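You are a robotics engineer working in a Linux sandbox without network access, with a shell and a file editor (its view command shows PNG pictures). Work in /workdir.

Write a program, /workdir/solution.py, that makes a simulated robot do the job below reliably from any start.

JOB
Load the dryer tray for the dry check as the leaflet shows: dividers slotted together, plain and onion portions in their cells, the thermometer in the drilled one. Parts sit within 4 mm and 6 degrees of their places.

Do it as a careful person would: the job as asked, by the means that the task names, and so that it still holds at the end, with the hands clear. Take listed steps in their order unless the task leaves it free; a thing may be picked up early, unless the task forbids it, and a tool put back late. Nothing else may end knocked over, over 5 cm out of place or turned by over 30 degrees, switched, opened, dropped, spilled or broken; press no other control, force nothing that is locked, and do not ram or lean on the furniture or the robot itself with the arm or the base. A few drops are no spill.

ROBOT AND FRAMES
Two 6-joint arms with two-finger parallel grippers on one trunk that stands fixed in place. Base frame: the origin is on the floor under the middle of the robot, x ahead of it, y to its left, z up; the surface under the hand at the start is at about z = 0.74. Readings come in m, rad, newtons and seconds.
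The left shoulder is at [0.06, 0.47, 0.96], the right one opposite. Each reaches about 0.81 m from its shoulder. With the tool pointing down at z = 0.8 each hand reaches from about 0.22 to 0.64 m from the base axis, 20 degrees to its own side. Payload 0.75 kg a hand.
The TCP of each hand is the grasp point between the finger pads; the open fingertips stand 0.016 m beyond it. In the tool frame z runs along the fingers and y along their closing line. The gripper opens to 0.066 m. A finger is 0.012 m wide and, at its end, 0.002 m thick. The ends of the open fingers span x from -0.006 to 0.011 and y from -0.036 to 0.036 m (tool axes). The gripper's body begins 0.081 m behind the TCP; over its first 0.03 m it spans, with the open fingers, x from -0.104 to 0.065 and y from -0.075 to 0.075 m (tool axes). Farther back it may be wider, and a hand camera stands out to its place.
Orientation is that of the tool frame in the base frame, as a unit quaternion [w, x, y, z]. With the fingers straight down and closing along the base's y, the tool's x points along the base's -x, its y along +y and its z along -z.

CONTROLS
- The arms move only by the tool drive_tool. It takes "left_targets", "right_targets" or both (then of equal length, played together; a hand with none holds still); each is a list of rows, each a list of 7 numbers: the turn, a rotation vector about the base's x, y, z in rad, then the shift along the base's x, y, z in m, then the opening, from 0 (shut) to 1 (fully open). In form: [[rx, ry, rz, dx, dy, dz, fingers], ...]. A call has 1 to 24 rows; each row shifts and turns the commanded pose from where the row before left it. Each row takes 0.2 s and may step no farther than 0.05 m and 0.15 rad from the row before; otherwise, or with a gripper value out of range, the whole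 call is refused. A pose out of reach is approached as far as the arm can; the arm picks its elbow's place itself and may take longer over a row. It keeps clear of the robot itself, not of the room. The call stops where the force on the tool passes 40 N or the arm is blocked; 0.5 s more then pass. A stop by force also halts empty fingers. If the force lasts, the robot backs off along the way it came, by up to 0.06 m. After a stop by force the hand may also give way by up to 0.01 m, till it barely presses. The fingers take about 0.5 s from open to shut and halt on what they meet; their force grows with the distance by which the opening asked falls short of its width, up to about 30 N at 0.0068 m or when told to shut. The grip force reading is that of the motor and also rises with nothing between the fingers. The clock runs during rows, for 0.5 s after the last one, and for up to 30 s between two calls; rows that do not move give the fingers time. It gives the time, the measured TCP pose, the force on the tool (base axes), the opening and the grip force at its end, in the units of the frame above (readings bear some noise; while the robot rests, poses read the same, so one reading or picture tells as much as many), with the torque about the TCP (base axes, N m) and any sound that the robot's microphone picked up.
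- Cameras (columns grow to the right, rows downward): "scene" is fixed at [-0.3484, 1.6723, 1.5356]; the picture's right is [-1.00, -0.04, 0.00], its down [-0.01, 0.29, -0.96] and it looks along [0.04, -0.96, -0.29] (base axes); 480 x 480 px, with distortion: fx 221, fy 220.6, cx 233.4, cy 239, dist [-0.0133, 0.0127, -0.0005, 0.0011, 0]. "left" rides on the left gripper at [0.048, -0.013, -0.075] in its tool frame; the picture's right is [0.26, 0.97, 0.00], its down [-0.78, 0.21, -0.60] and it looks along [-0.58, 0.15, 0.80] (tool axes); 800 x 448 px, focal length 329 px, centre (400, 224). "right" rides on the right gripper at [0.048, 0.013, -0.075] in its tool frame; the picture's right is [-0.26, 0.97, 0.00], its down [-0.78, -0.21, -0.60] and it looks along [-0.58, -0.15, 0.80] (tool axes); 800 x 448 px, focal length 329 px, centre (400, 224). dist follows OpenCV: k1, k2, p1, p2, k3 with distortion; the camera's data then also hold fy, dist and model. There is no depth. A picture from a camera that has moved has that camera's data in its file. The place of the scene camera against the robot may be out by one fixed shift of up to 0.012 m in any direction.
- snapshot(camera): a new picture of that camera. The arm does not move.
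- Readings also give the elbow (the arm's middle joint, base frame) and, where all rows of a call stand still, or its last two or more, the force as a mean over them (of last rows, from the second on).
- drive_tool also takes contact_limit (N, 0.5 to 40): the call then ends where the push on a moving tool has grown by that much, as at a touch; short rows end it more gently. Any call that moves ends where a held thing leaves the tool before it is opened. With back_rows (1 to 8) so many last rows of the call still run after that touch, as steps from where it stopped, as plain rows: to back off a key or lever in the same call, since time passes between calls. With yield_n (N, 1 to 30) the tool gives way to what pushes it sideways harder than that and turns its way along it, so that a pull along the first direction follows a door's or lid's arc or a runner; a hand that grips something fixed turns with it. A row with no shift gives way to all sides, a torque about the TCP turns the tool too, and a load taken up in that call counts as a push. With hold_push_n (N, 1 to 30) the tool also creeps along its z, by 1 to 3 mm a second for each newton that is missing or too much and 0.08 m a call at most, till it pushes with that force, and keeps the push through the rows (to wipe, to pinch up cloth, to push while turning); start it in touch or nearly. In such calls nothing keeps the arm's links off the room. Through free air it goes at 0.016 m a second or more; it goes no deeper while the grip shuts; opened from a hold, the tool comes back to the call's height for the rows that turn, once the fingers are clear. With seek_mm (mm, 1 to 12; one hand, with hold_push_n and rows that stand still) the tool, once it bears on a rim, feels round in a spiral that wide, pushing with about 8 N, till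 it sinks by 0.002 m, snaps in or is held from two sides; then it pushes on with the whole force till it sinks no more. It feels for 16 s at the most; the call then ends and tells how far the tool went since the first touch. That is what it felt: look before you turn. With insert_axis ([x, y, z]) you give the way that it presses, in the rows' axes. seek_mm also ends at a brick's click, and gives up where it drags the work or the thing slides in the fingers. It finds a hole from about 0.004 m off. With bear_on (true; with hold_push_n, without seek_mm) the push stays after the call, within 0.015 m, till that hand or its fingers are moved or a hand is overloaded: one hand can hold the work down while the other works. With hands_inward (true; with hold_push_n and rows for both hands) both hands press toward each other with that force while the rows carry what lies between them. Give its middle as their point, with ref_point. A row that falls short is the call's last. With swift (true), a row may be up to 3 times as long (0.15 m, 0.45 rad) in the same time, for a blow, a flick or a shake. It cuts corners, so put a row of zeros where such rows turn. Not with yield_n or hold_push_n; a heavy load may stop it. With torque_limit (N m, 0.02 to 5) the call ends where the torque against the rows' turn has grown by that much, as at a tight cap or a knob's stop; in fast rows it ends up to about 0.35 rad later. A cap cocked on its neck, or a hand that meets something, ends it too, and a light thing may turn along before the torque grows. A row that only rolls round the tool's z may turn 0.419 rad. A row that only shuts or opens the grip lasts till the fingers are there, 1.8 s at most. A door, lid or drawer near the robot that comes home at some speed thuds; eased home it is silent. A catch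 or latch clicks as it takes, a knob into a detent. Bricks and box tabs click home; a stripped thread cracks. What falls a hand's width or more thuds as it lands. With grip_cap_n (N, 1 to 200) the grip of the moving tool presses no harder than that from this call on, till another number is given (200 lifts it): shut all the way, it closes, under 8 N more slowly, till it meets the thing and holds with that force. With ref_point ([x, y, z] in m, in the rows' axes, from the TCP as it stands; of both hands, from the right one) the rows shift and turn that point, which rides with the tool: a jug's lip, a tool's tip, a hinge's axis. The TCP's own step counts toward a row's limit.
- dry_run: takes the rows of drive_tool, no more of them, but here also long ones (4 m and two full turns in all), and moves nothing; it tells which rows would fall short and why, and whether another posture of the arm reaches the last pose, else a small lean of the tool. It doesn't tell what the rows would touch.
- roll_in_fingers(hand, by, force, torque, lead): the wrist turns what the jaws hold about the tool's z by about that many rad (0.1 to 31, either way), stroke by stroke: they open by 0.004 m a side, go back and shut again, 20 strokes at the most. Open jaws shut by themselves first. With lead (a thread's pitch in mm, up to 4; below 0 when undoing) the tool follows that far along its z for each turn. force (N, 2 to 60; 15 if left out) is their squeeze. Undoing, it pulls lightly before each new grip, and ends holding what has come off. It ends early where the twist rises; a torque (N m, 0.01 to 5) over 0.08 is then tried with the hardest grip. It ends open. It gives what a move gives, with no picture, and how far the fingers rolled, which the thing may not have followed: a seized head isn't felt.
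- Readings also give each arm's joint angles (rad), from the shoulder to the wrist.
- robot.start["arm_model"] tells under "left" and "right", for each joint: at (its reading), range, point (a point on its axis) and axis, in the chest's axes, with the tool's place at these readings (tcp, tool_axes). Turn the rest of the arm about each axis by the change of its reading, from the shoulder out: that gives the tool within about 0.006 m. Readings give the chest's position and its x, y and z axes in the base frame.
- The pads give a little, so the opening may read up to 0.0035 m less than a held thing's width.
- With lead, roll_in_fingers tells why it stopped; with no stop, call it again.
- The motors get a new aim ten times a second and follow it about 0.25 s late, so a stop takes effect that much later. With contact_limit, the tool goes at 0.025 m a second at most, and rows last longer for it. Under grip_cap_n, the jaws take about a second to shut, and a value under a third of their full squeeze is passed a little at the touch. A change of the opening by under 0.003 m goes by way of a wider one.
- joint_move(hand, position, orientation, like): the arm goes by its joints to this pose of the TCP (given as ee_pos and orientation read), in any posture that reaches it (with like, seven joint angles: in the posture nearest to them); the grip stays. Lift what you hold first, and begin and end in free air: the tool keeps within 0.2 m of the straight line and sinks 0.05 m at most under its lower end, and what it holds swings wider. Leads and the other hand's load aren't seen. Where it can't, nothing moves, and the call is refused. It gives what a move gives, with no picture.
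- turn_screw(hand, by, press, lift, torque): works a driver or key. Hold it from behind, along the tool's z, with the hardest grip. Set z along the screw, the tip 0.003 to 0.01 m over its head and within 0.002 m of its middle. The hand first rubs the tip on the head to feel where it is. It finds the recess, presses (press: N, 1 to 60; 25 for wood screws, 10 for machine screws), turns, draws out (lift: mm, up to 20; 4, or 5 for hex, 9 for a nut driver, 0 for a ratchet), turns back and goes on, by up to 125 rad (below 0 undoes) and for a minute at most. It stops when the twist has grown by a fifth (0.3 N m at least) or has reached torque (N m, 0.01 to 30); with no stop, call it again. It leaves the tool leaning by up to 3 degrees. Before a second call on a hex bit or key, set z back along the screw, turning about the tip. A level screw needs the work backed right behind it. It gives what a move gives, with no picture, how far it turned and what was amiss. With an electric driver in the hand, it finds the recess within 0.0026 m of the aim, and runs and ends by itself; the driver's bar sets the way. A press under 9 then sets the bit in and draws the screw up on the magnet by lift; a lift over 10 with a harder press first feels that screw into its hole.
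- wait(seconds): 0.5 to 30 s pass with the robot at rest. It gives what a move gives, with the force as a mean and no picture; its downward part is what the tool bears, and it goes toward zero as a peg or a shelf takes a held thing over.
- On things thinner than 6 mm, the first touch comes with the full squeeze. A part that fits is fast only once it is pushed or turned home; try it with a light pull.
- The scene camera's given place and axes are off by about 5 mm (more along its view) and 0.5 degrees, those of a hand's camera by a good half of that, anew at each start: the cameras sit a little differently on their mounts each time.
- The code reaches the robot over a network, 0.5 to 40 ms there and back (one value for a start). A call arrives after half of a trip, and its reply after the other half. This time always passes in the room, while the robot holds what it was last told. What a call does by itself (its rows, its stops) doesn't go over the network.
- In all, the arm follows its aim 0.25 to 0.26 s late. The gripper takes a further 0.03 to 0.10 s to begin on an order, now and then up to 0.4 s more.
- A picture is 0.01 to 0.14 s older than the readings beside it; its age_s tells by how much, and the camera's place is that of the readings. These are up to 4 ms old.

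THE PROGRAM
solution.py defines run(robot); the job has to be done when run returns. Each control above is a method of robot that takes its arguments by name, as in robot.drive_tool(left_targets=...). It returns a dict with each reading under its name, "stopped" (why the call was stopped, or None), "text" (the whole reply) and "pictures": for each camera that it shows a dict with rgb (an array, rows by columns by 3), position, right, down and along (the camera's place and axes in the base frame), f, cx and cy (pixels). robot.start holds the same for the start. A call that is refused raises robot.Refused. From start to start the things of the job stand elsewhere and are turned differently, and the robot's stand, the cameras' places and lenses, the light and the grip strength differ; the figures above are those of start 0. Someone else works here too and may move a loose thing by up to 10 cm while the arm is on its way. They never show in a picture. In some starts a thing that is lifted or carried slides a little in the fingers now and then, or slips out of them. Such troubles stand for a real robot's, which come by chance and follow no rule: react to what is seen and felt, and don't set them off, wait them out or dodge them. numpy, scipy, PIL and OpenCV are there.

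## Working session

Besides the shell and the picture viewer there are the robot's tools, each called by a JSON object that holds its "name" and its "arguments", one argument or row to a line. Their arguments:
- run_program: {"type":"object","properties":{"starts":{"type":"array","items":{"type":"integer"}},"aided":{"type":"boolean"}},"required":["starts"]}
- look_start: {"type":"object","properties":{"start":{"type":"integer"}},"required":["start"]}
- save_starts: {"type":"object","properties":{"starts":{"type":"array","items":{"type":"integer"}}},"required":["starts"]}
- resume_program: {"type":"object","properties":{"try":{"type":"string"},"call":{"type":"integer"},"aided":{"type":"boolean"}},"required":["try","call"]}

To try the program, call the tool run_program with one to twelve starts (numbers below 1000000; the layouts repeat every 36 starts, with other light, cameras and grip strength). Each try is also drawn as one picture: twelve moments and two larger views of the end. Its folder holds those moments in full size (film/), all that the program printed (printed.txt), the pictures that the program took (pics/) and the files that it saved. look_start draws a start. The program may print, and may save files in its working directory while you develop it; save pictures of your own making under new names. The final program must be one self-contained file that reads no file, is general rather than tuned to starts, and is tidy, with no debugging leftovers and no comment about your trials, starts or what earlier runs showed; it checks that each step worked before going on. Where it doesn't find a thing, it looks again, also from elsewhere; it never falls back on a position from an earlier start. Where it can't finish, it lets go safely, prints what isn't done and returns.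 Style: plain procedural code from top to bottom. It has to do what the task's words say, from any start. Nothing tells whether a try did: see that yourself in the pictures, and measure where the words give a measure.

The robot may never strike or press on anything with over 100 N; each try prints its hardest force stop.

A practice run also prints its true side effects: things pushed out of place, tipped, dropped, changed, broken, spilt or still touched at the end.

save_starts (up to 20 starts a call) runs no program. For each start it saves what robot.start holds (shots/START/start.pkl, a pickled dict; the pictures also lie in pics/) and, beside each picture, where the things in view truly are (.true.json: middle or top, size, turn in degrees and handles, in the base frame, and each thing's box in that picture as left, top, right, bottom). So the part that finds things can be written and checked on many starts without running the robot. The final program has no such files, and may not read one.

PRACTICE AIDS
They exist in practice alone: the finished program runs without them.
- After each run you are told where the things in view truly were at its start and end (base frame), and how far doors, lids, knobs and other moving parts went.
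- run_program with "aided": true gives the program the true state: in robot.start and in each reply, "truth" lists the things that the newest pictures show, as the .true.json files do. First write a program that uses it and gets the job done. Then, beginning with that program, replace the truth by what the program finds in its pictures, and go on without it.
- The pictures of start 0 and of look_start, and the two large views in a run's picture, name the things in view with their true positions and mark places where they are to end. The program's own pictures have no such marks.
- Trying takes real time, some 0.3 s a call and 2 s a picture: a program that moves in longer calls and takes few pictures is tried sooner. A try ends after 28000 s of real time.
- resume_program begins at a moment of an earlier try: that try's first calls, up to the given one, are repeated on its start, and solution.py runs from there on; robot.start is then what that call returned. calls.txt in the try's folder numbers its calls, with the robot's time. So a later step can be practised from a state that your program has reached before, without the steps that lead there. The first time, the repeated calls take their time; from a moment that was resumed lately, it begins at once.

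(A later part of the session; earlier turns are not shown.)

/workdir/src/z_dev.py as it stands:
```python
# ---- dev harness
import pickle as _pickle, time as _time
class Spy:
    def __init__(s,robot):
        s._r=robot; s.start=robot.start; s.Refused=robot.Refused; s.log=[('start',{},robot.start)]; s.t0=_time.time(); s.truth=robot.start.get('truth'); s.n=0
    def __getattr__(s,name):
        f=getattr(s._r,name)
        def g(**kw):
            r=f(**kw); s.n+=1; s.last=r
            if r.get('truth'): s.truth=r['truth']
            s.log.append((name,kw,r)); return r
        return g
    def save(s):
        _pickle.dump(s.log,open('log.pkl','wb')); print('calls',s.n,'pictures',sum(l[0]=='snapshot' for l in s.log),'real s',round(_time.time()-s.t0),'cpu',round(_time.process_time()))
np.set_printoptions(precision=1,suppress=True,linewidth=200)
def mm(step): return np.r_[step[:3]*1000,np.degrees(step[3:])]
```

View /workdir/v/m.png

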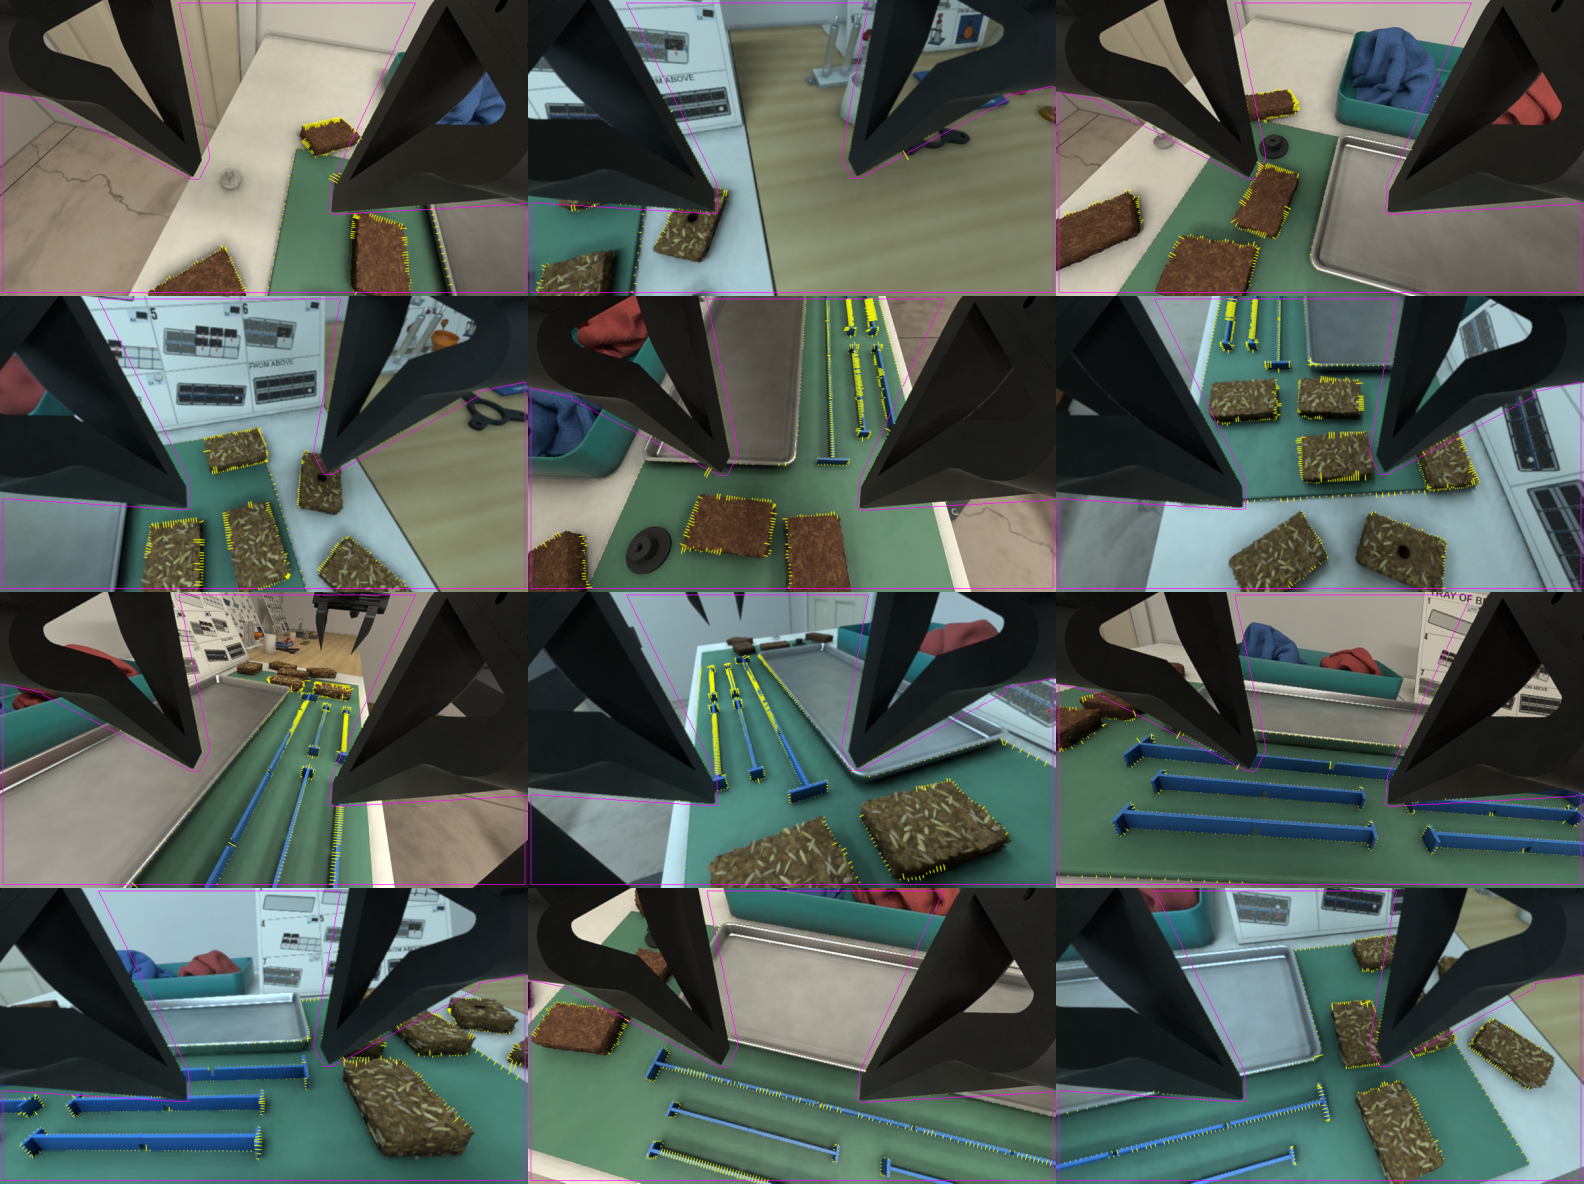

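```bash
cd /workdir && ls && cat build.sh && cat src/a_base.py src/b_arm.py
```

```text
an1.py
an2.py
an3.py
build.sh
col1.py
exp1.py
exp2.py
fg1.py
fg2.py
fg3.py
fg4.py
fit1.py
fit2.py
fit7.txt
fr1.py
fr2.py
fr3.py
fr4.py
fr5.py
geo.py
k2.py
kin.py
lib0.py
mont.py
o1.py
off.py
ov.py
pics
plot.py
runs
shots
solution.py
src
start0
tab.py
tab2.py
v
vis0.py
#!/bin/sh
# build.sh test_file : library parts + dev harness + test
cd /workdir/src && cat $(ls [a-s]_*.py) z_dev.py "$@" > ../solution.py && python -c "import ast;ast.parse(open('/workdir/solution.py').read())"
"""Load the dryer tray: dividers, portions and thermometer, in the leaflet's order."""
import itertools
from types import SimpleNamespace

import cv2
import numpy as np
from scipy.spatial.transform import Rotation

HANDS = ("left", "right")
UP = np.array([0.0, 0.0, 1.0])


class Trouble(Exception):
    """A step has failed."""


# ------------------------------------------------------------------ geometry

def turn(vector):
    return Rotation.from_rotvec(vector).as_matrix()


def turn_of(matrix):
    return Rotation.from_matrix(matrix).as_rotvec()


def frame(rotation, position):
    pose = np.eye(4)
    pose[:3, :3], pose[:3, 3] = rotation, position
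    return pose


def shift(x=0.0, y=0.0, z=0.0):
    return frame(np.eye(3), (x, y, z))


def about(axis, angle):
    """A turn about the x (0), y (1) or z (2) axis, as a pose."""
    pose, i, j = np.eye(4), (axis + 1) % 3, (axis + 2) % 3
    pose[i, i] = pose[j, j] = np.cos(angle)
    pose[j, i], pose[i, j] = np.sin(angle), -np.sin(angle)
    return pose


def flat(x, y, z, yaw):
    return shift(x, y, z) @ about(2, yaw)


def yaw_of(pose):
    return np.arctan2(pose[1, 0], pose[0, 0])


def inverse(pose):
    return frame(pose[:3, :3].T, -pose[:3, :3].T @ pose[:3, 3])


def place_of(pose, points):
    return np.asarray(points) @ pose[:3, :3].T + pose[:3, 3]


def nudged(pose, step):
    """The pose after a shift and a turn about its own origin, both in outer axes."""
    return frame(turn(step[3:]) @ pose[:3, :3], pose[:3, 3] + step[:3])


def step_between(a, b):
    return np.r_[b[:3, 3] - a[:3, 3], turn_of(b[:3, :3] @ a[:3, :3].T)]


def unit(vector):
    return vector / np.linalg.norm(vector, axis=-1, keepdims=True)


# ------------------------------------------------------------------ the arms

SHOULDER = (0.06, 0.47, 0.96)
ELBOW_OFFSET, UPPER_ARM, FOREARM, HAND_LENGTH = 0.0595, 0.3, 0.3, 0.2
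JOINT_LOW = np.array([-2.0, -1.0, 0.5, -2.2, 0.25, -2.95])
JOINT_HIGH = np.array([2.0, 1.19, 2.6, 2.2, 2.1, 2.95])
STIFFNESS = np.array([43.0, 133.0, 227.0, 25.0, 85.0, 14.0])
FULL_OPENING = 0.066


def new_arm(name, start):
    """An arm's state. Offsets, base and mount are refined from its camera's pictures."""
    side = 1 if name == "left" else -1
    arm = SimpleNamespace(name=name, side=side, offsets=np.zeros(6), fingers=1.0,
                          base=shift(SHOULDER[0], side * SHOULDER[1], SHOULDER[2]),
                          play=np.zeros(6), held=None)
    arm.given_base = arm.base.copy()
    read_arm(arm, start)
    picture = start["pictures"][name]
    axes = np.array([picture["right"], picture["down"], picture["along"]]).T
    arm.mount = inverse(tool_pose(arm)) @ frame(turn(turn_of(axes)), picture["position"])
    arm.given_mount = arm.mount.copy()
    arm.focal, arm.centre = picture["f"], np.array([picture["cx"], picture["cy"]]) - 0.5
    return arm


def chain(side, base, q):
    """The tool's pose, and each joint's axis and a point on it."""
    pose, axes, points = base, [], []
    links = (None, None, shift(ELBOW_OFFSET, 0, UPPER_ARM), shift(0, 0, FOREARM), None, None)
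    for angle, axis, link in zip(q, (2, 1, 1, 2, 1, 2), links):
        sign = -side if axis == 2 else 1
        pose = (pose if link is None else pose @ link) @ about(axis, sign * angle)
        axes.append(sign * pose[:3, axis])
        points.append(pose[:3, 3])
    return pose @ shift(0, 0, HAND_LENGTH), np.array(axes), np.array(points)


def tool_pose(arm, q=None):
    """Where the tool truly is at these joint readings."""
    return chain(arm.side, arm.base, (arm.q if q is None else q) + arm.offsets)[0]


def joints_for(arm, pose):
    """The joint readings that put the tool at this pose, or as near as the arm stretches."""
    local = inverse(arm.base) @ pose
    x, y, z = local[:3, 3] - HAND_LENGTH * local[:3, 2]
    chord, out = np.hypot(ELBOW_OFFSET, UPPER_ARM), np.hypot(x, y)
    crank = np.arctan2(ELBOW_OFFSET, UPPER_ARM)
    bend = np.arccos(np.clip((out**2 + z**2 - chord**2 - FOREARM**2) / (2 * chord * FOREARM), -1, 1))
    shoulder = np.arctan2(out, z) - crank - np.arctan2(FOREARM * np.sin(bend), chord + FOREARM * np.cos(bend))
    heading = np.arctan2(y, x)
    rest = inverse(about(2, heading) @ about(1, shoulder + bend + crank)) @ local
    rolls = np.arctan2(rest[1, 2], rest[0, 2]), np.arctan2(rest[2, 1], -rest[2, 0])
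    return np.array([-arm.side * heading, shoulder, bend + crank, -arm.side * rolls[0],
                     np.arccos(np.clip(rest[2, 2], -1, 1)), -arm.side * rolls[1]]) - arm.offsets


def joint_margin(arm, pose):
    """How far the joints stay from their limits at this pose; below zero it is out of reach."""
    q = joints_for(arm, pose)
    return min((q - JOINT_LOW).min(), (JOINT_HIGH - q).min())


def read_arm(arm, reply):
    q = np.delete(reply[arm.name + "_joint angles"], 2)
    pose, axes, points = chain(arm.side, arm.given_base, q)
    levers = np.cross(axes, pose[:3, 3] - points).T
    miss = reply[arm.name + "_ee_pos"] - pose[:3, 3]
    arm.q = q + levers.T @ np.linalg.solve(levers @ levers.T + 0.05 * np.eye(3), miss)
    arm.width = reply[arm.name + "_grip_width"]
    arm.force = np.array(reply[arm.name + "_force"])
    arm.torques = np.r_[np.cross(axes[:3], points[4] - points[:3]) @ arm.force,
                        axes[3:] @ reply[arm.name + "_ft_torque"]]


def half_play(q):
    """Half of the stretch over which friction holds each joint while its command moves."""
    stretch = UPPER_ARM * np.sin(q[1] + 0.2) + FOREARM * np.sin(q[1] + q[2])
    return np.array([0.0028, 0.0085 + 0.023 * stretch, 0.0075, 0.002, 0.0033, 0.0038])


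def sag(q):
    """How far the joints rest from their commands, friction apart."""
    return np.array([0, 0.018 + half_play(q)[1], -0.017, 0, 0.002, 0])


def commands_along(arm, path):
    """Joint commands that make the joints follow the path: each reversal first takes up the play."""
    play, last = arm.play.copy(), arm.q
    commands = [last + play * half_play(last) - sag(last)]
    for q in path:
        moving = np.abs(q - last) > 0.0009
        reversal = moving & (np.abs(np.sign(q - last) - play) > 0.5)
        play = np.where(moving, np.sign(q - last), play)
        if len(commands) == 1 and reversal.any() and len(path) > 1:
            commands.append(last + play * half_play(last) - sag(last))
        last = np.where(moving, q, last)
        commands.append(last + play * half_play(last) - sag(last))
    return commands, play


def rows_for(arm, commands, fingers):
    poses = [chain(arm.side, arm.given_base, q)[0] for q in commands]
    steps = [step_between(a, b) for a, b in zip(poses, poses[1:])]
    return [[*map(float, step[3:]), *map(float, step[:3]), float(fingers)] for step in steps]


def split_long(rows):
    """Cut rows that step too far into equal parts, for all hands alike."""
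    count = max(map(len, rows.values()))
    rows = {hand: [[0.0] * 6 + r[0][6:]] * (count - len(r)) + r for hand, r in rows.items()}
    result = {hand: [] for hand in rows}
    for i in range(count):
        parts = 1 + int(max(max(np.linalg.norm(r[i][:3]) / 0.149, np.linalg.norm(r[i][3:6]) / 0.049)
                            for r in rows.values()))
        for hand, r in rows.items():
            result[hand] += [[value / parts for value in r[i][:6]] + r[i][6:]] * parts
    return result


def follow(w, paths, rest=1, **options):
    """Drive the hands along joint paths of equal length. Returns why it was stopped, or None."""
    before = {hand: w.arms[hand].q for hand in paths}
    plans = {hand: commands_along(w.arms[hand], path) for hand, path in paths.items()}
    rows = split_long({hand: rows_for(w.arms[hand], commands + commands[-1:] * rest, w.arms[hand].fingers)
                       for hand, (commands, _) in plans.items()})
    for first in range(0, len(rows[next(iter(rows))]), 24):
        reply = w.robot.drive_tool(**{hand + "_targets": r[first:first + 24] for hand, r in rows.items()},
                                   **options)
        if reply["stopped"]:
            break
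    for arm in w.arms.values():
        read_arm(arm, reply)
    for hand, (commands, play) in plans.items():
        arm = w.arms[hand]
        moved = arm.q - before[hand]
        if reply["stopped"]:
            arm.play = np.clip(-(arm.torques - [0, 0.8, 0.2, 0, 0, 0]) / STIFFNESS / half_play(arm.q), -1, 1)
            arm.play[0] = 0
        else:
            arm.play = np.where((np.abs(moved) > 0.002) & (len(paths[hand]) == 1), np.sign(moved), play)
    return reply["stopped"]


def line(w, goals, pace=0.03, **options):
    """Move the tools in straight lines to their goals, by `pace` metres a row."""
    starts = {hand: tool_pose(w.arms[hand]) for hand in goals}
    steps = {hand: step_between(starts[hand], goal) for hand, goal in goals.items()}
    count = 1 + int(max(max(np.linalg.norm(s[:3]), np.linalg.norm(s[3:]) / 4) for s in steps.values()) / pace)
    paths = {}
    for hand in goals:
        path = [joints_for(w.arms[hand], nudged(starts[hand], steps[hand] * (i + 1) / count)) for i in range(count)]
        paths[hand] = np.unwrap([w.arms[hand].q] + path, axis=0)[1:]
    return follow(w, paths, **options)


def travel(w, goals, pace=0.04, **options):
    """Move the tools in straight lines through free air; the wrists turn as their joints allow."""
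    ends = {hand: joints_for(w.arms[hand], goal) for hand, goal in goals.items()}
    starts = {hand: tool_pose(w.arms[hand]) for hand in goals}
    count = 1 + int(max(max(np.linalg.norm(goals[hand][:3, 3] - starts[hand][:3, 3]),
                            np.abs(ends[hand] - w.arms[hand].q).max() / 3) for hand in goals) / pace)
    paths = {hand: [] for hand in goals}
    for (hand, goal), i in itertools.product(goals.items(), range(count)):
        arm, part = w.arms[hand], (i + 1) / count
        q = arm.q + part * (ends[hand] - arm.q)
        pose = tool_pose(arm, q)
        pose[:3, 3] = starts[hand][:3, 3] + part * (goal[:3, 3] - starts[hand][:3, 3])
        paths[hand].append(joints_for(arm, pose) if joint_margin(arm, pose) > -0.03 else q)
    return follow(w, paths, **options)
```

```bash
cd /workdir && cat src/c_things.py src/d_see.py
```

```text
# ------------------------------------------------------------------ the things

TABLE_TOP, BOARD_TOP = 0.740, 0.748
TRAY_FLOOR = BOARD_TOP + 0.002


def block(length, width, height, x=0.0, z=0.0):
    """A box as its lowest and highest corner."""
    half = np.array([length, width, height]) / 2
    return np.array([[x, 0, z] - half, [x, 0, z] + half])


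def divider_blocks(length, foot):
    return [block(length - 0.006, 0.003, 0.016)] + [block(0.003, foot, 0.016, end * (length - 0.003) / 2)
                                                    for end in (-1, 1)]


def kind(size, blocks, colour, ground=None, rough=0.0002, spacing=0.008):
    """Size and outline of a kind of thing, its colour, the colour behind its edges and their roughness."""
    return SimpleNamespace(size=np.array(size), blocks=blocks, colour=colour, ground=ground, rough=rough,
                           spacing=spacing)


KINDS = {
    "board": kind((0.9, 0.375, 0.008), [block(0.9, 0.375, 0.008)], "green", "grey", 0.0005),
    "tray": kind((0.52, 0.204, 0.021), [block(0.519, 0.203, 0.003, z=0.008)], "grey", "green", 0.0005),
    "long": kind((0.498, 0.04, 0.016), divider_blocks(0.498, 0.04), "blue", spacing=0.004),
    "cross": kind((0.183, 0.016, 0.016), divider_blocks(0.183, 0.016), "blue", spacing=0.003),
    "portion": kind((0.09, 0.058, 0.022), [block(0.092, 0.06, 0.022, z=0.0005)], "brown", None, 0.0008, 0.003),
    "fingers": kind((0, 0, 0), [], "dark", None, 0.00005),
}
FINGER_EDGES = np.array([[[0.00884, -0.00069, 0.016], [0.01634, 0.01418, -0.02]],
                         [[0.00233, -0.00215, 0.016], [-0.01402, 0.00236, -0.03]]])
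FINGER_HULLS = [[(0.0068, 0, 0.017), (0.0068, 0.002, 0.017), (-0.005, 0, 0.017), (0.021, 0.021, -0.038),
                 (0.018, 0, -0.038), (-0.02, 0.001, -0.06), (-0.02, 0.026, -0.06)],
                [(x, y, z) for x, z in ((0.015, -0.035), (0.027, -0.047), (0.03, -0.06), (0, -0.07))
                 for y in (0.001, 0.023)]]
CORNERS = np.array(list(itertools.product((-0.5, 0.5), repeat=3)))


def new_thing(name, pose, hand=None):
    """A thing's pose is in the base frame or, while a hand holds it, in that hand's tool frame."""
    return SimpleNamespace(name=name, kind=KINDS[name], pose=pose, hand=hand, seen=0.0)


def resting(w, name, x, y, yaw):
    """The pose of a thing that lies on the board, on the table or aslant across the board's edge."""
    size, board = KINDS[name].size, w.board.pose
    beyond = np.abs(place_of(inverse(board), (x, y, 0))[:2]) - w.board.kind.size[:2] / 2
    axis = int(beyond.argmax())
    outward = board[:3, axis] * np.sign(board[:2, axis] @ ((x, y) - board[:2, 3]))
    extent = np.abs(outward @ about(2, yaw)[:3, :2]) @ size[:2] / 2
    if beyond[axis] <= 0:
        return flat(x, y, BOARD_TOP + size[2] / 2, yaw)
    if beyond[axis] >= extent:
        return flat(x, y, TABLE_TOP + size[2] / 2, yaw)
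    slope = (BOARD_TOP - TABLE_TOP) / (beyond[axis] + extent)
    return nudged(flat(x, y, TABLE_TOP + slope * extent + size[2] / 2, yaw),
                  np.r_[0, 0, 0, np.cross(UP, outward) * min(slope, 0.25)])


# ------------------------------------------------------------------ pictures

def ramp(value, zero, one):
    return np.clip((value - zero) / (one - zero), 0, 1)


def white_balance(pictures):
    """Gains that give the green board its known colour."""
    pixels = np.vstack([rgb[::4, ::4].reshape(-1, 3) for rgb in pictures]) + 4.0
    tints = np.log(pixels[:, [0, 2]] / pixels[:, [1]])
    centre = np.array([-0.38, -0.16])
    for radius in (0.2, 0.15, 0.1, 0.1):
        board = (np.linalg.norm(tints - centre, axis=1) < radius) & (pixels[:, 1] > 50)
        centre = np.median(tints[board], axis=0)
    red, blue = np.exp([-0.36, -0.12] - centre)
    return np.float32([red, 1, blue]) * np.float32(104 / np.median(pixels[board, 1]))


def colour_maps(rgb, gains):
    """How surely each pixel has each of the colours that matter here, from 0 to 255."""
    smooth = (cv2.GaussianBlur(np.float32(rgb), (0, 0), 0.7) + 4) * gains
    red, blue = np.log(smooth[..., 0] / smooth[..., 1]), np.log(smooth[..., 2] / smooth[..., 1])
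    bright, plain = smooth.max(axis=2), ramp(np.hypot(red, blue), 0.22, 0.12)
    maps = {"blue": ramp(blue, 0.14, 0.32) * ramp(red, -0.05, -0.25),
            "green": ramp(red, -0.1, -0.24) * ramp(blue, 0.04, -0.04) * ramp(red, -0.85, -0.65) * ramp(bright, 18, 28),
            "brown": ramp(red, 0.0, 0.1) * ramp(red - blue, 0.22, 0.38),
            "grey": plain * ramp(bright, 55, 75),
            "dark": ramp(bright, 68, 52)}
    return {name: np.uint8(255 * value) for name, value in maps.items()}


def pixels_of(arm, camera, points):
    """Where points of the base frame lie in the picture, and their depths."""
    local = place_of(inverse(camera), points)
    return arm.centre + arm.focal * local[:, :2] / np.maximum(local[:, 2:], 1e-3), local[:, 2]


def sample(image, pixels):
    grid = np.float32(pixels.reshape(len(pixels), -1, 2))
    values = cv2.remap(image, grid, None, cv2.INTER_LINEAR)
    return np.float32(values).reshape(pixels.shape[:-1] + image.shape[2:])


def look(w, hand):
    """Take a picture with a hand's camera, and note how the arms stood."""
    rgb = np.ascontiguousarray(w.robot.snapshot(camera=hand)["pictures"][hand]["rgb"])
    return SimpleNamespace(arm=w.arms[hand], rgb=rgb, colours=None, width=w.arms[hand].width,
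                           q={name: arm.q for name, arm in w.arms.items()},
                           slack={name: np.zeros(6) for name in HANDS})


def colours_of(view):
    if view.colours is None:
        view.colours = colour_maps(view.rgb, view.arm.gains)
    return view.colours


def tool_in(view, arm):
    return nudged(tool_pose(arm, view.q[arm.name]), view.slack[arm.name])


def camera_in(view):
    return tool_in(view, view.arm) @ view.arm.mount


def pose_in(w, view, thing):
    return thing.pose if thing.hand is None else tool_in(view, w.arms[thing.hand]) @ thing.pose


def clear_of_fingers(view):
    """A mask of the pixels that the hand's own fingers leave free."""
    mask = np.full(view.rgb.shape[:2], 255, np.uint8)
    for hull, side in itertools.product(FINGER_HULLS, (-1, 1)):
        points = (np.array(hull) + (0, view.width / 2, 0)) * (1, side, 1)
        pixels = np.int32(np.clip(pixels_of(view.arm, view.arm.mount, points)[0], -3000, 3000))
        cv2.fillConvexPoly(mask, cv2.convexHull(pixels), 0)
    return cv2.erode(mask, np.ones((9, 9), np.uint8), borderType=cv2.BORDER_CONSTANT, borderValue=0)


# ------------------------------------------------------------------ fitting outlines to pictures

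def block_outline(corners, eye, spacing):
    """Points on a box's outline as seen from the eye, each with its outward and its lengthwise direction."""
    rows, facing = [np.zeros((0, 9))], np.array([eye < corners[0], eye > corners[1]])
    for along, a, b in itertools.product(range(3), (0, 1), (0, 1)):
        i, j = (along + 1) % 3, (along + 2) % 3
        if facing[a, i] != facing[b, j]:
            count = max(1, int((corners[1, along] - corners[0, along]) / spacing))
            edge = np.zeros((count, 9))
            edge[:, along] = np.linspace(*corners[:, along], 2 * count + 1)[1::2]
            edge[:, [i, j, 3 + i, 3 + j, 6 + along]] = corners[a, i], corners[b, j], 2 * a - 1, 2 * b - 1, 1
            rows.append(edge)
    return np.vstack(rows)


def finger_outline(width):
    rows = []
    for side, (edge, front) in itertools.product((-1, 1), zip(FINGER_EDGES, (1, -1))):
        tip, root = (edge + (0, width / 2, 0)) * (1, side, 1)
        rows += [np.r_[tip + part * (root - tip), front, 0, 0, unit(root - tip)] for part in np.linspace(0.2, 1, 25)]
    return np.array(rows)


def hidden_by(thing, pose, eye, points):
    """Which sight lines, from the eye through the points, meet the thing before or at those points."""
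    start = place_of(inverse(pose), eye)
    rays = place_of(inverse(pose), points) - start
    hidden = np.zeros(len(points), bool)
    for corners in thing.kind.blocks:
        cuts = (corners[:, None] - start) / np.where(np.abs(rays) < 1e-9, 1e-9, rays)
        enter, leave = cuts.min(axis=0).max(axis=1), cuts.max(axis=0).min(axis=1)
        same_colour = thing.kind.colour in ("blue", "brown")
        hidden |= (enter < leave) & (leave > 0) & ((enter < 1) | same_colour)
    return hidden


def find_edges(view, inside, outside, pixels, normals, reach):
    """Search across the expected outline for the change of colour. Returns its offsets and how clear it is."""
    steps = np.arange(-reach - 4, reach + 5)
    across = pixels[:, None] + steps[:, None] * normals[:, None]
    within, without = sample(inside, across), sample(outside, across)
    at = np.arange(4, len(steps) - 4)
    clarity = np.minimum((within[:, at - 1] + within[:, at - 2]) / 2,
                         (without[:, at + 2] + without[:, at + 3] + without[:, at + 4]) / 3) / 255
    clarity *= 1 - 0.4 * (steps[at] / reach) ** 2
    offsets = np.float64(steps[at][clarity.argmax(axis=1)])
    for _ in range(2):
        profile = sample(view.rgb, pixels[:, None] + (offsets[:, None] + np.linspace(-2.5, 2.5, 11))[..., None]
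                         * normals[:, None])
        ground = profile[:, -2:].mean(axis=1, keepdims=True)
        contrast = profile[:, :2].mean(axis=1, keepdims=True) - ground
        share = ((profile - ground) * contrast).sum(axis=2) / ((contrast**2).sum(axis=2) + 1e-6)
        offsets += (np.clip(share, 0, 1).sum(axis=1) - 5.5) / 2
    return offsets, clarity.max(axis=1)


def measure(w, view, thing, free_pixels, doubt):
    """Compare a thing's expected outline with a picture, searching as far as `doubt` metres from it."""
    arm, camera, pose, shape = view.arm, camera_in(view), pose_in(w, view, thing), thing.kind
    eye = camera[:3, 3]
    if thing.name == "fingers":
        outline = finger_outline(view.width)
    else:
        outline = np.vstack([block_outline(b, place_of(inverse(pose), eye), shape.spacing) for b in shape.blocks])
    points = place_of(pose, outline[:, :3])
    pixels, depths = pixels_of(arm, camera, points)
    planes = unit(np.cross(points - eye, outline[:, 6:] @ pose[:3, :3].T))
    planes *= np.sign((planes * (outline[:, 3:6] @ pose[:3, :3].T)).sum(axis=1))[:, None]
    keep = (depths > 0.03) & (depths < 0.6) & (np.abs(pixels - arm.centre) < arm.centre - 5).all(axis=1)
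    if thing.name != "fingers" and keep.any():
        keep[keep] = sample(free_pixels, pixels[keep]) > 250
        beside = points + planes * 3 * depths[:, None] / arm.focal
        for other in w.things:
            if keep.any() and other.name != "board":
                keep[keep] = ~hidden_by(other, pose_in(w, view, other), eye, beside[keep])
    if keep.sum() < 3:
        return None
    points, pixels, depths, planes = points[keep], pixels[keep], depths[keep], planes[keep]
    slant = planes @ camera[:3, :2]
    scale = depths * np.linalg.norm(slant, axis=1) / arm.focal
    colours = colours_of(view)
    outside = colours[shape.ground] if shape.ground else 255 - colours[shape.colour]
    reach = int(np.clip(doubt / np.median(scale), 3, 45))
    offsets, clarity = find_edges(view, colours[shape.colour], outside, pixels, unit(slant), reach)
    good = clarity > 0.4
    return SimpleNamespace(view=view, thing=thing, expected=len(good), gaps=(offsets * scale)[good],
                           slopes=np.c_[planes, np.cross(points, planes)][good], pixels=pixels[good],
                           noise=np.hypot(np.hypot(0.4 * scale[good], shape.rough), (reach - 3) * scale[good] / 5),
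                           normals=unit(slant)[good], scale=scale[good])


def twists(pose, axes=None):
    """Shifts and turns about a pose's origin, along the given axes, as twists about the base's origin."""
    axes = np.eye(3) if axes is None else axes
    return np.block([[axes, np.cross(pose[:3, 3], axes.T).T], [np.zeros((3, 3)), axes]])


def arm_twists(view, arm):
    """How the tool moves with the arm's joint offsets and with its base."""
    _, axes, points = chain(arm.side, arm.base, view.q[arm.name] + arm.offsets)
    return np.hstack([np.c_[np.cross(points, axes), axes].T, twists(arm.base)])


ARM_DOUBT = np.r_[0.02, 0.02, 0.02, 0.05, 0.02, 0.03, [0.003] * 3, [0.012] * 3, [0.0025] * 3, [0.003] * 3]
VIEW_DOUBT = np.array([0.0005] * 3 + [0.0018] * 3)


def gap_slopes(w, found, columns, size):
    """How a measured outline moves against its camera with each unknown."""
    view, thing, result = found.view, found.thing, np.zeros((6, size))
    for hand, sign in ((view.arm.name, -1), (thing.hand, 1)):
        if hand is not None:
            result[:, columns[id(view), hand]] += sign * twists(tool_in(view, w.arms[hand]))
            if hand in columns:
                result[:, columns[hand][:12]] += sign * arm_twists(view, w.arms[hand])
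    if view.arm.name in columns:
        result[:, columns[view.arm.name][12:]] -= twists(camera_in(view), tool_in(view, view.arm)[:3, :3])
    if id(thing) in columns:
        axes = None if thing.hand is None else tool_in(view, w.arms[thing.hand])[:3, :3]
        result[:, columns[id(thing)]] += twists(pose_in(w, view, thing), axes)
    return result


def fit(w, views, loose, fixed=(), doubts=(0.008, 0.005, 0.003, 0.001, 0.001), calibrate=False):
    """Move the loose things, given as (thing, doubt of its pose), till their outlines match the pictures.

    Each picture's camera pose gives a little, held by the fixed things; with `calibrate`, so do the arms'
    offsets, bases and camera mounts. Each thing's `seen` becomes the share of its outline that matches.
    """
    starts = [thing.pose for thing, _ in loose]
    things = [thing for thing, _ in loose] + list(fixed)
    arms = list(w.arms.values()) if calibrate else []
    slacks = list(itertools.product(views, HANDS))
    priors = ([(id(thing), doubt) for thing, doubt in loose] + [(arm.name, ARM_DOUBT) for arm in arms]
              + [((id(view), hand), VIEW_DOUBT) for view, hand in slacks])
    ends = np.cumsum([len(doubt) for _, doubt in priors])
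    columns = {key: np.arange(end - len(doubt), end) for (key, doubt), end in zip(priors, ends)}
    stiffness = 1 / np.concatenate([doubt for _, doubt in priors]) ** 2
    for doubt in doubts:
        masks = [clear_of_fingers(view) for view in views]
        measured = [measure(w, view, thing, mask, doubt) for view, mask in zip(views, masks) for thing in things
                    if thing.name != "fingers" or thing.hand == view.arm.name]
        measured = [found for found in measured if found is not None]
        slopes = [gap_slopes(w, found, columns, ends[-1]) for found in measured]
        strain = np.concatenate([step_between(start, thing.pose) for start, (thing, _) in zip(starts, loose)]
                                + [np.r_[arm.offsets, step_between(arm.given_base, arm.base),
                                         step_between(arm.given_mount, arm.mount)] for arm in arms]
                                + [view.slack[hand] for view, hand in slacks])
        change = np.zeros(ends[-1])
        for _ in range(4):
            information, pull = np.diag(stiffness), -stiffness * strain
            for found, slope in zip(measured, slopes):
                misses = (found.gaps - found.slopes @ (slope @ change)) / found.noise
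                weights = 1 / (1 + (misses / 2) ** 2) ** 2 / found.noise**2 / max(3, len(misses) / 12)
                information += slope.T @ ((found.slopes.T * weights) @ found.slopes) @ slope
                pull += slope.T @ (found.slopes.T @ (weights * found.gaps))
            change = np.linalg.solve(information, pull)
        for thing, _ in loose:
            thing.pose = nudged(thing.pose, change[columns[id(thing)]])
        for arm in arms:
            offsets, base, mount = change[columns[arm.name]].reshape(3, 6)
            arm.offsets, arm.base, arm.mount = arm.offsets + offsets, nudged(arm.base, base), nudged(arm.mount, mount)
        for view, hand in slacks:
            view.slack[hand] = view.slack[hand] + change[columns[id(view), hand]]
    for thing in things:
        own = [found for found in measured if found.thing is thing]
        matches = sum((np.abs(found.gaps) < 2.5 * found.noise).sum() for found in own)
        thing.seen = matches / (5 + sum(found.expected for found in own))
    return measured
```

```bash
cd /workdir && cat src/e_find.py src/z_dev.py src/t_survey.py off.py o1.py
```

```text
# ------------------------------------------------------------------ finding things

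CELL = 0.002
WORK_AREA = np.array([[0.2, -0.72], [0.9, 0.72]])
LYING = np.array([0.02, 0.02, 1e-4, 1e-4, 1e-4, 0.2])
ASLANT = np.array([0.02, 0.02, 0.002, 0.05, 0.05, 0.2])


def plan_view(views, colour, height, area=WORK_AREA):
    """The pictures' map of one colour, laid on a level plane; rows run along y. Unseen cells are NaN."""
    xs, ys = np.meshgrid(*[np.arange(low, high, CELL) for low, high in area.T])
    points = np.c_[xs.ravel(), ys.ravel(), np.full(xs.size, height)]
    total, weights = np.zeros(xs.shape), np.zeros(xs.shape)
    for view in views:
        camera = camera_in(view)
        pixels, depths = pixels_of(view.arm, camera, points)
        pixels = np.where(depths[:, None] > 0.03, pixels, -9).reshape(*xs.shape, 2)
        ranges = np.linalg.norm(points - camera[:3, 3], axis=1).reshape(xs.shape)
        weight = (sample(clear_of_fingers(view), pixels) > 250) * (camera[2, 3] - height) ** 2 / ranges**3
        total += weight * sample(colours_of(view)[colour], pixels) / 255
        weights += weight
    return np.float32(np.where(weights > 0.15, total / np.maximum(weights, 1e-9), np.nan))


def best_rectangle(plan, size, rim, area=WORK_AREA, yaws=np.radians(np.arange(0, 180, 3))):
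    """The rectangle that is fullest of the colour while its rim is emptiest: score, x, y and yaw."""
    side, best = int(np.hypot(*plan.shape)), (-1.0, 0.0, 0.0, 0.0)
    inner = np.maximum(np.round(np.array(size) / CELL / 2).astype(int) * 2 - 1, 1)
    outer = inner + 2 * round(rim / CELL)
    filled, middle = np.nan_to_num(plan, nan=0.3), np.array(plan.shape[::-1]) / 2
    for yaw in yaws:
        axes = about(2, yaw)[:2, :2]
        warp = np.c_[axes, middle - axes @ (side / 2, side / 2)]
        turned = cv2.warpAffine(filled, warp, (side, side), flags=cv2.INTER_LINEAR | cv2.WARP_INVERSE_MAP)
        core, whole = (cv2.boxFilter(turned, -1, tuple(map(int, box)), normalize=False) for box in (inner, outer))
        _, score, _, spot = cv2.minMaxLoc(core / float(inner.prod()) - (whole - core) / float(outer.prod() - inner.prod()))
        if score > best[0]:
            best = (score, *(area[0] + CELL * (warp @ (*spot, 1))), yaw)
    return best


def outline_cells(pose, size, area=WORK_AREA):
    return np.int32((place_of(pose, CORNERS[[0, 2, 6, 4]] * size)[:, :2] - area[0]) / CELL + 0.5)


def find_all(w, views, name, count):
    """Find up to `count` things of a kind that are not yet known."""
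    shape = KINDS[name]
    plan = plan_view(views, shape.colour, BOARD_TOP + shape.size[2] - 0.004)
    size = shape.size[:2] if name == "portion" else (shape.size[0], 0.005)
    yaws = np.radians(np.arange(0, 180, {"long": 1, "cross": 2, "portion": 5}[name]))
    found, known = [], [thing for thing in w.things if thing.kind.colour == shape.colour and thing.hand is None]
    while len(found) < count:
        for thing in known + found:
            cv2.fillConvexPoly(plan, outline_cells(thing.pose, thing.kind.size + 0.008), 0)
        score, x, y, yaw = best_rectangle(plan, size, 0.014, yaws=yaws)
        if score < 0.35:
            break
        found.append(new_thing(name, resting(w, name, x, y, yaw)))
        found[-1].score = score
    return found


def find_board(views):
    green = cv2.morphologyEx(np.uint8(plan_view(views, "green", BOARD_TOP) > 0.5), cv2.MORPH_OPEN, np.ones((7, 7)))
    _, labels, stats, _ = cv2.connectedComponentsWithStats(green)
    large = np.flatnonzero(stats[:, cv2.CC_STAT_AREA] > 0.01 / CELL**2)
    cells = np.argwhere(np.isin(labels, large[large > 0]))
    if not len(cells):
        raise Trouble("the board is not in view")
    middle, (length, width), angle = cv2.minAreaRect(np.float32(cells[:, ::-1]))
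    yaw = np.radians(angle + 90 * (width > length))
    return new_thing("board", flat(*(WORK_AREA[0] + CELL * np.array(middle)), BOARD_TOP - 0.004, yaw))


def find_tray(w, views):
    plan = plan_view(views, "grey", BOARD_TOP + 0.015)
    plan *= cv2.fillConvexPoly(np.zeros_like(plan), outline_cells(w.board.pose, w.board.kind.size), 1)
    score, x, y, yaw = best_rectangle(plan, KINDS["tray"].size[:2], 0.02, yaws=np.radians(np.arange(60, 121, 2)))
    if score < 0.4:
        raise Trouble("the tray is not in view")
    return new_thing("tray", flat(x, y, BOARD_TOP + 0.0105, yaw - np.pi))


def calibrate(w, views):
    """Find the board, the tray and the dividers, and calibrate both arms against them."""
    for arm in w.arms.values():
        arm.gains = white_balance([view.rgb for view in views if view.arm is arm])
    fingers = [new_thing("fingers", np.eye(4), hand) for hand in HANDS]
    fit(w, views, [], fingers, (0.005, 0.003, 0.001), calibrate=True)
    w.board = find_board(views)
    w.things = [w.board]
    fit(w, views, [(w.board, LYING)], fingers, (0.04, 0.03, 0.02, 0.01, 0.005), calibrate=True)
    w.tray = find_tray(w, views)
    w.things.append(w.tray)
    fit(w, views, [(thing, LYING) for thing in w.things], fingers, (0.015, 0.008, 0.004), calibrate=True)
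    w.things += find_all(w, views, "long", 1)
    w.things += find_all(w, views, "cross", 4)
    w.things += find_all(w, views, "portion", 10)
    flat_things = [(thing, LYING) for thing in w.things if thing.name != "portion"]
    fit(w, views, flat_things, fingers, (0.006, 0.004, 0.002, 0.001, 0.001), calibrate=True)
    fit(w, views, [(thing, ASLANT) for thing in w.things if thing.name == "portion"],
        [thing for thing, _ in flat_things])
    return fingers


# ---- dev harness
import pickle as _pickle, time as _time
class Spy:
    def __init__(s,robot):
        s._r=robot; s.start=robot.start; s.Refused=robot.Refused; s.log=[('start',{},robot.start)]; s.t0=_time.time(); s.truth=robot.start.get('truth'); s.n=0
    def __getattr__(s,name):
        f=getattr(s._r,name)
        def g(**kw):
            r=f(**kw); s.n+=1; s.last=r
            if r.get('truth'): s.truth=r['truth']
            s.log.append((name,kw,r)); return r
        return g
    def save(s):
        _pickle.dump(s.log,open('log.pkl','wb')); print('calls',s.n,'pictures',sum(l[0]=='snapshot' for l in s.log),'real s',round(_time.time()-s.t0),'cpu',round(_time.process_time()))
np.set_printoptions(precision=1,suppress=True,linewidth=200)
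def mm(step): return np.r_[step[:3]*1000,np.degrees(step[3:])]
SURVEY = [(0.30, 0.33, 0.98, 0, -5), (0.36, 0.54, 0.98, 0, -5), (0.55, 0.54, 0.96, 0, 0), (0.54, 0.33, 0.96, 0, 0),
          (0.52, 0.40, 0.93, -100, -10), (0.45, 0.24, 0.87, -85, 20), (0.37, 0.15, 0.85, -15, 25), (0.47, 0.16, 0.92, 0, -10),
          (0.40, 0.14, 0.88, 85, -15), (0.42, 0.30, 0.94, 50, 10)]
def run(robot):
    robot=Spy(robot)
    w=SimpleNamespace(robot=robot,arms={h:new_arm(h,robot.start) for h in HANDS})
    for x,y,z,yaw,lean in SURVEY:
        goals={h:flat(x,y*a.side,z,np.radians(yaw)*a.side)@about(1,np.pi-np.radians(lean)) for h,a in w.arms.items()}
        s=travel(w,goals,rest=2)
        if s or 'reach' in robot.last['text']: print(x,y,s,robot.last['text'][-300:])
        for h in HANDS: robot.snapshot(camera=h)
    robot.save()
import pickle,sys,glob,json,time,numpy as np,cv2
import solution as S
from types import SimpleNamespace as NS
def load(run,upto=None):
    L=pickle.load(open(glob.glob(f'runs/{run}*')[0]+'/log.pkl','rb'));st=L[0][2]
    w=NS(arms={h:S.new_arm(h,st) for h in S.HANDS},things=[]);views=[]
    for i,(name,kw,r) in enumerate(L[1:upto]):
        if name=='snapshot':
            if kw['camera']=='scene': continue
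            w.robot=NS(snapshot=lambda camera:r);views.append(S.look(w,kw['camera']));views[-1].call=i+1
        elif 'left_ee_pos' in r:
            for a in w.arms.values(): S.read_arm(a,r)
    return w,views,L
def truth(start):
    T={}
    for s in(start%36,start%36+36,start%36+72):
        for f in glob.glob(f'shots/{s}/pics/*.true.json'):
            j=json.load(open(f))
            for t in (j if isinstance(j,list) else j['things']): T[(t['name'],tuple(np.round(t['centre'],2)))]=t
    return list(T.values())
def draw(w,view,measured=(),things=None):
    im=np.ascontiguousarray(view.rgb[:,:,::-1]);m=S.clear_of_fingers(view)
    cv2.drawContours(im,cv2.findContours(m,cv2.RETR_LIST,cv2.CHAIN_APPROX_NONE)[0],-1,(255,0,255),1)
    for f in measured:
        if f.view is view:
            for a,n,d in zip(f.pixels,f.normals,f.gaps/f.scale):
                cv2.line(im,tuple(np.round(a*16).astype(int)),tuple(np.round((a+n*d*3)*16).astype(int)),(0,255,255),1,cv2.LINE_AA,4)
    return im[::-1,::-1]
def sheet(ims,cols,sc,out='v/m.png'):
    ims=[cv2.resize(np.ascontiguousarray(i),None,fx=sc,fy=sc,interpolation=cv2.INTER_AREA if sc<1 else cv2.INTER_CUBIC) for i in ims]
    while len(ims)%cols: ims.append(np.zeros_like(ims[0]))
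    cv2.imwrite(out,np.vstack([np.hstack(ims[i:i+cols]) for i in range(0,len(ims),cols)]))
def compare(w,T,verbose=True):
    out=[]
    for t in w.things:
        c=[x for x in T if t.name in x['name']]
        if not c: continue
        x=min(c,key=lambda x:np.linalg.norm(np.array(x['centre'])-t.pose[:3,3]))
        d=(t.pose[:3,3]-x['centre'])*1000;dy=(np.degrees(S.yaw_of(t.pose))-x['yaw']+90)%180-90
        out.append(np.r_[d,dy])
        if verbose: print(f"{x['name'][:14]:14}",d,round(dy,1),'tilt',round(np.degrees(np.arccos(min(1,t.pose[2,2])))),x['tilt'],'seen %.2f'%t.seen,'score %.2f'%getattr(t,'score',0))
    return np.array(out)
from off import *
run=sys.argv[1];w,views,L=load(run);t=time.time()
fingers=S.calibrate(w,views);print('t',time.time()-t,[round(f.seen,2) for f in fingers])
compare(w,truth(int(run.split('start')[1])))
for a in w.arms.values(): print(a.offsets*1000,S.step_between(a.given_base,a.base)*1000,S.step_between(a.given_mount,a.mount)*1000)
print('slack',np.std([v.slack[v.arm.name] for v in views],0)*1000)
m=S.fit(w,views,[],w.things+fingers,(0.001,))
sheet([draw(w,v,m) for v in views[4:16]],3,0.66)
```

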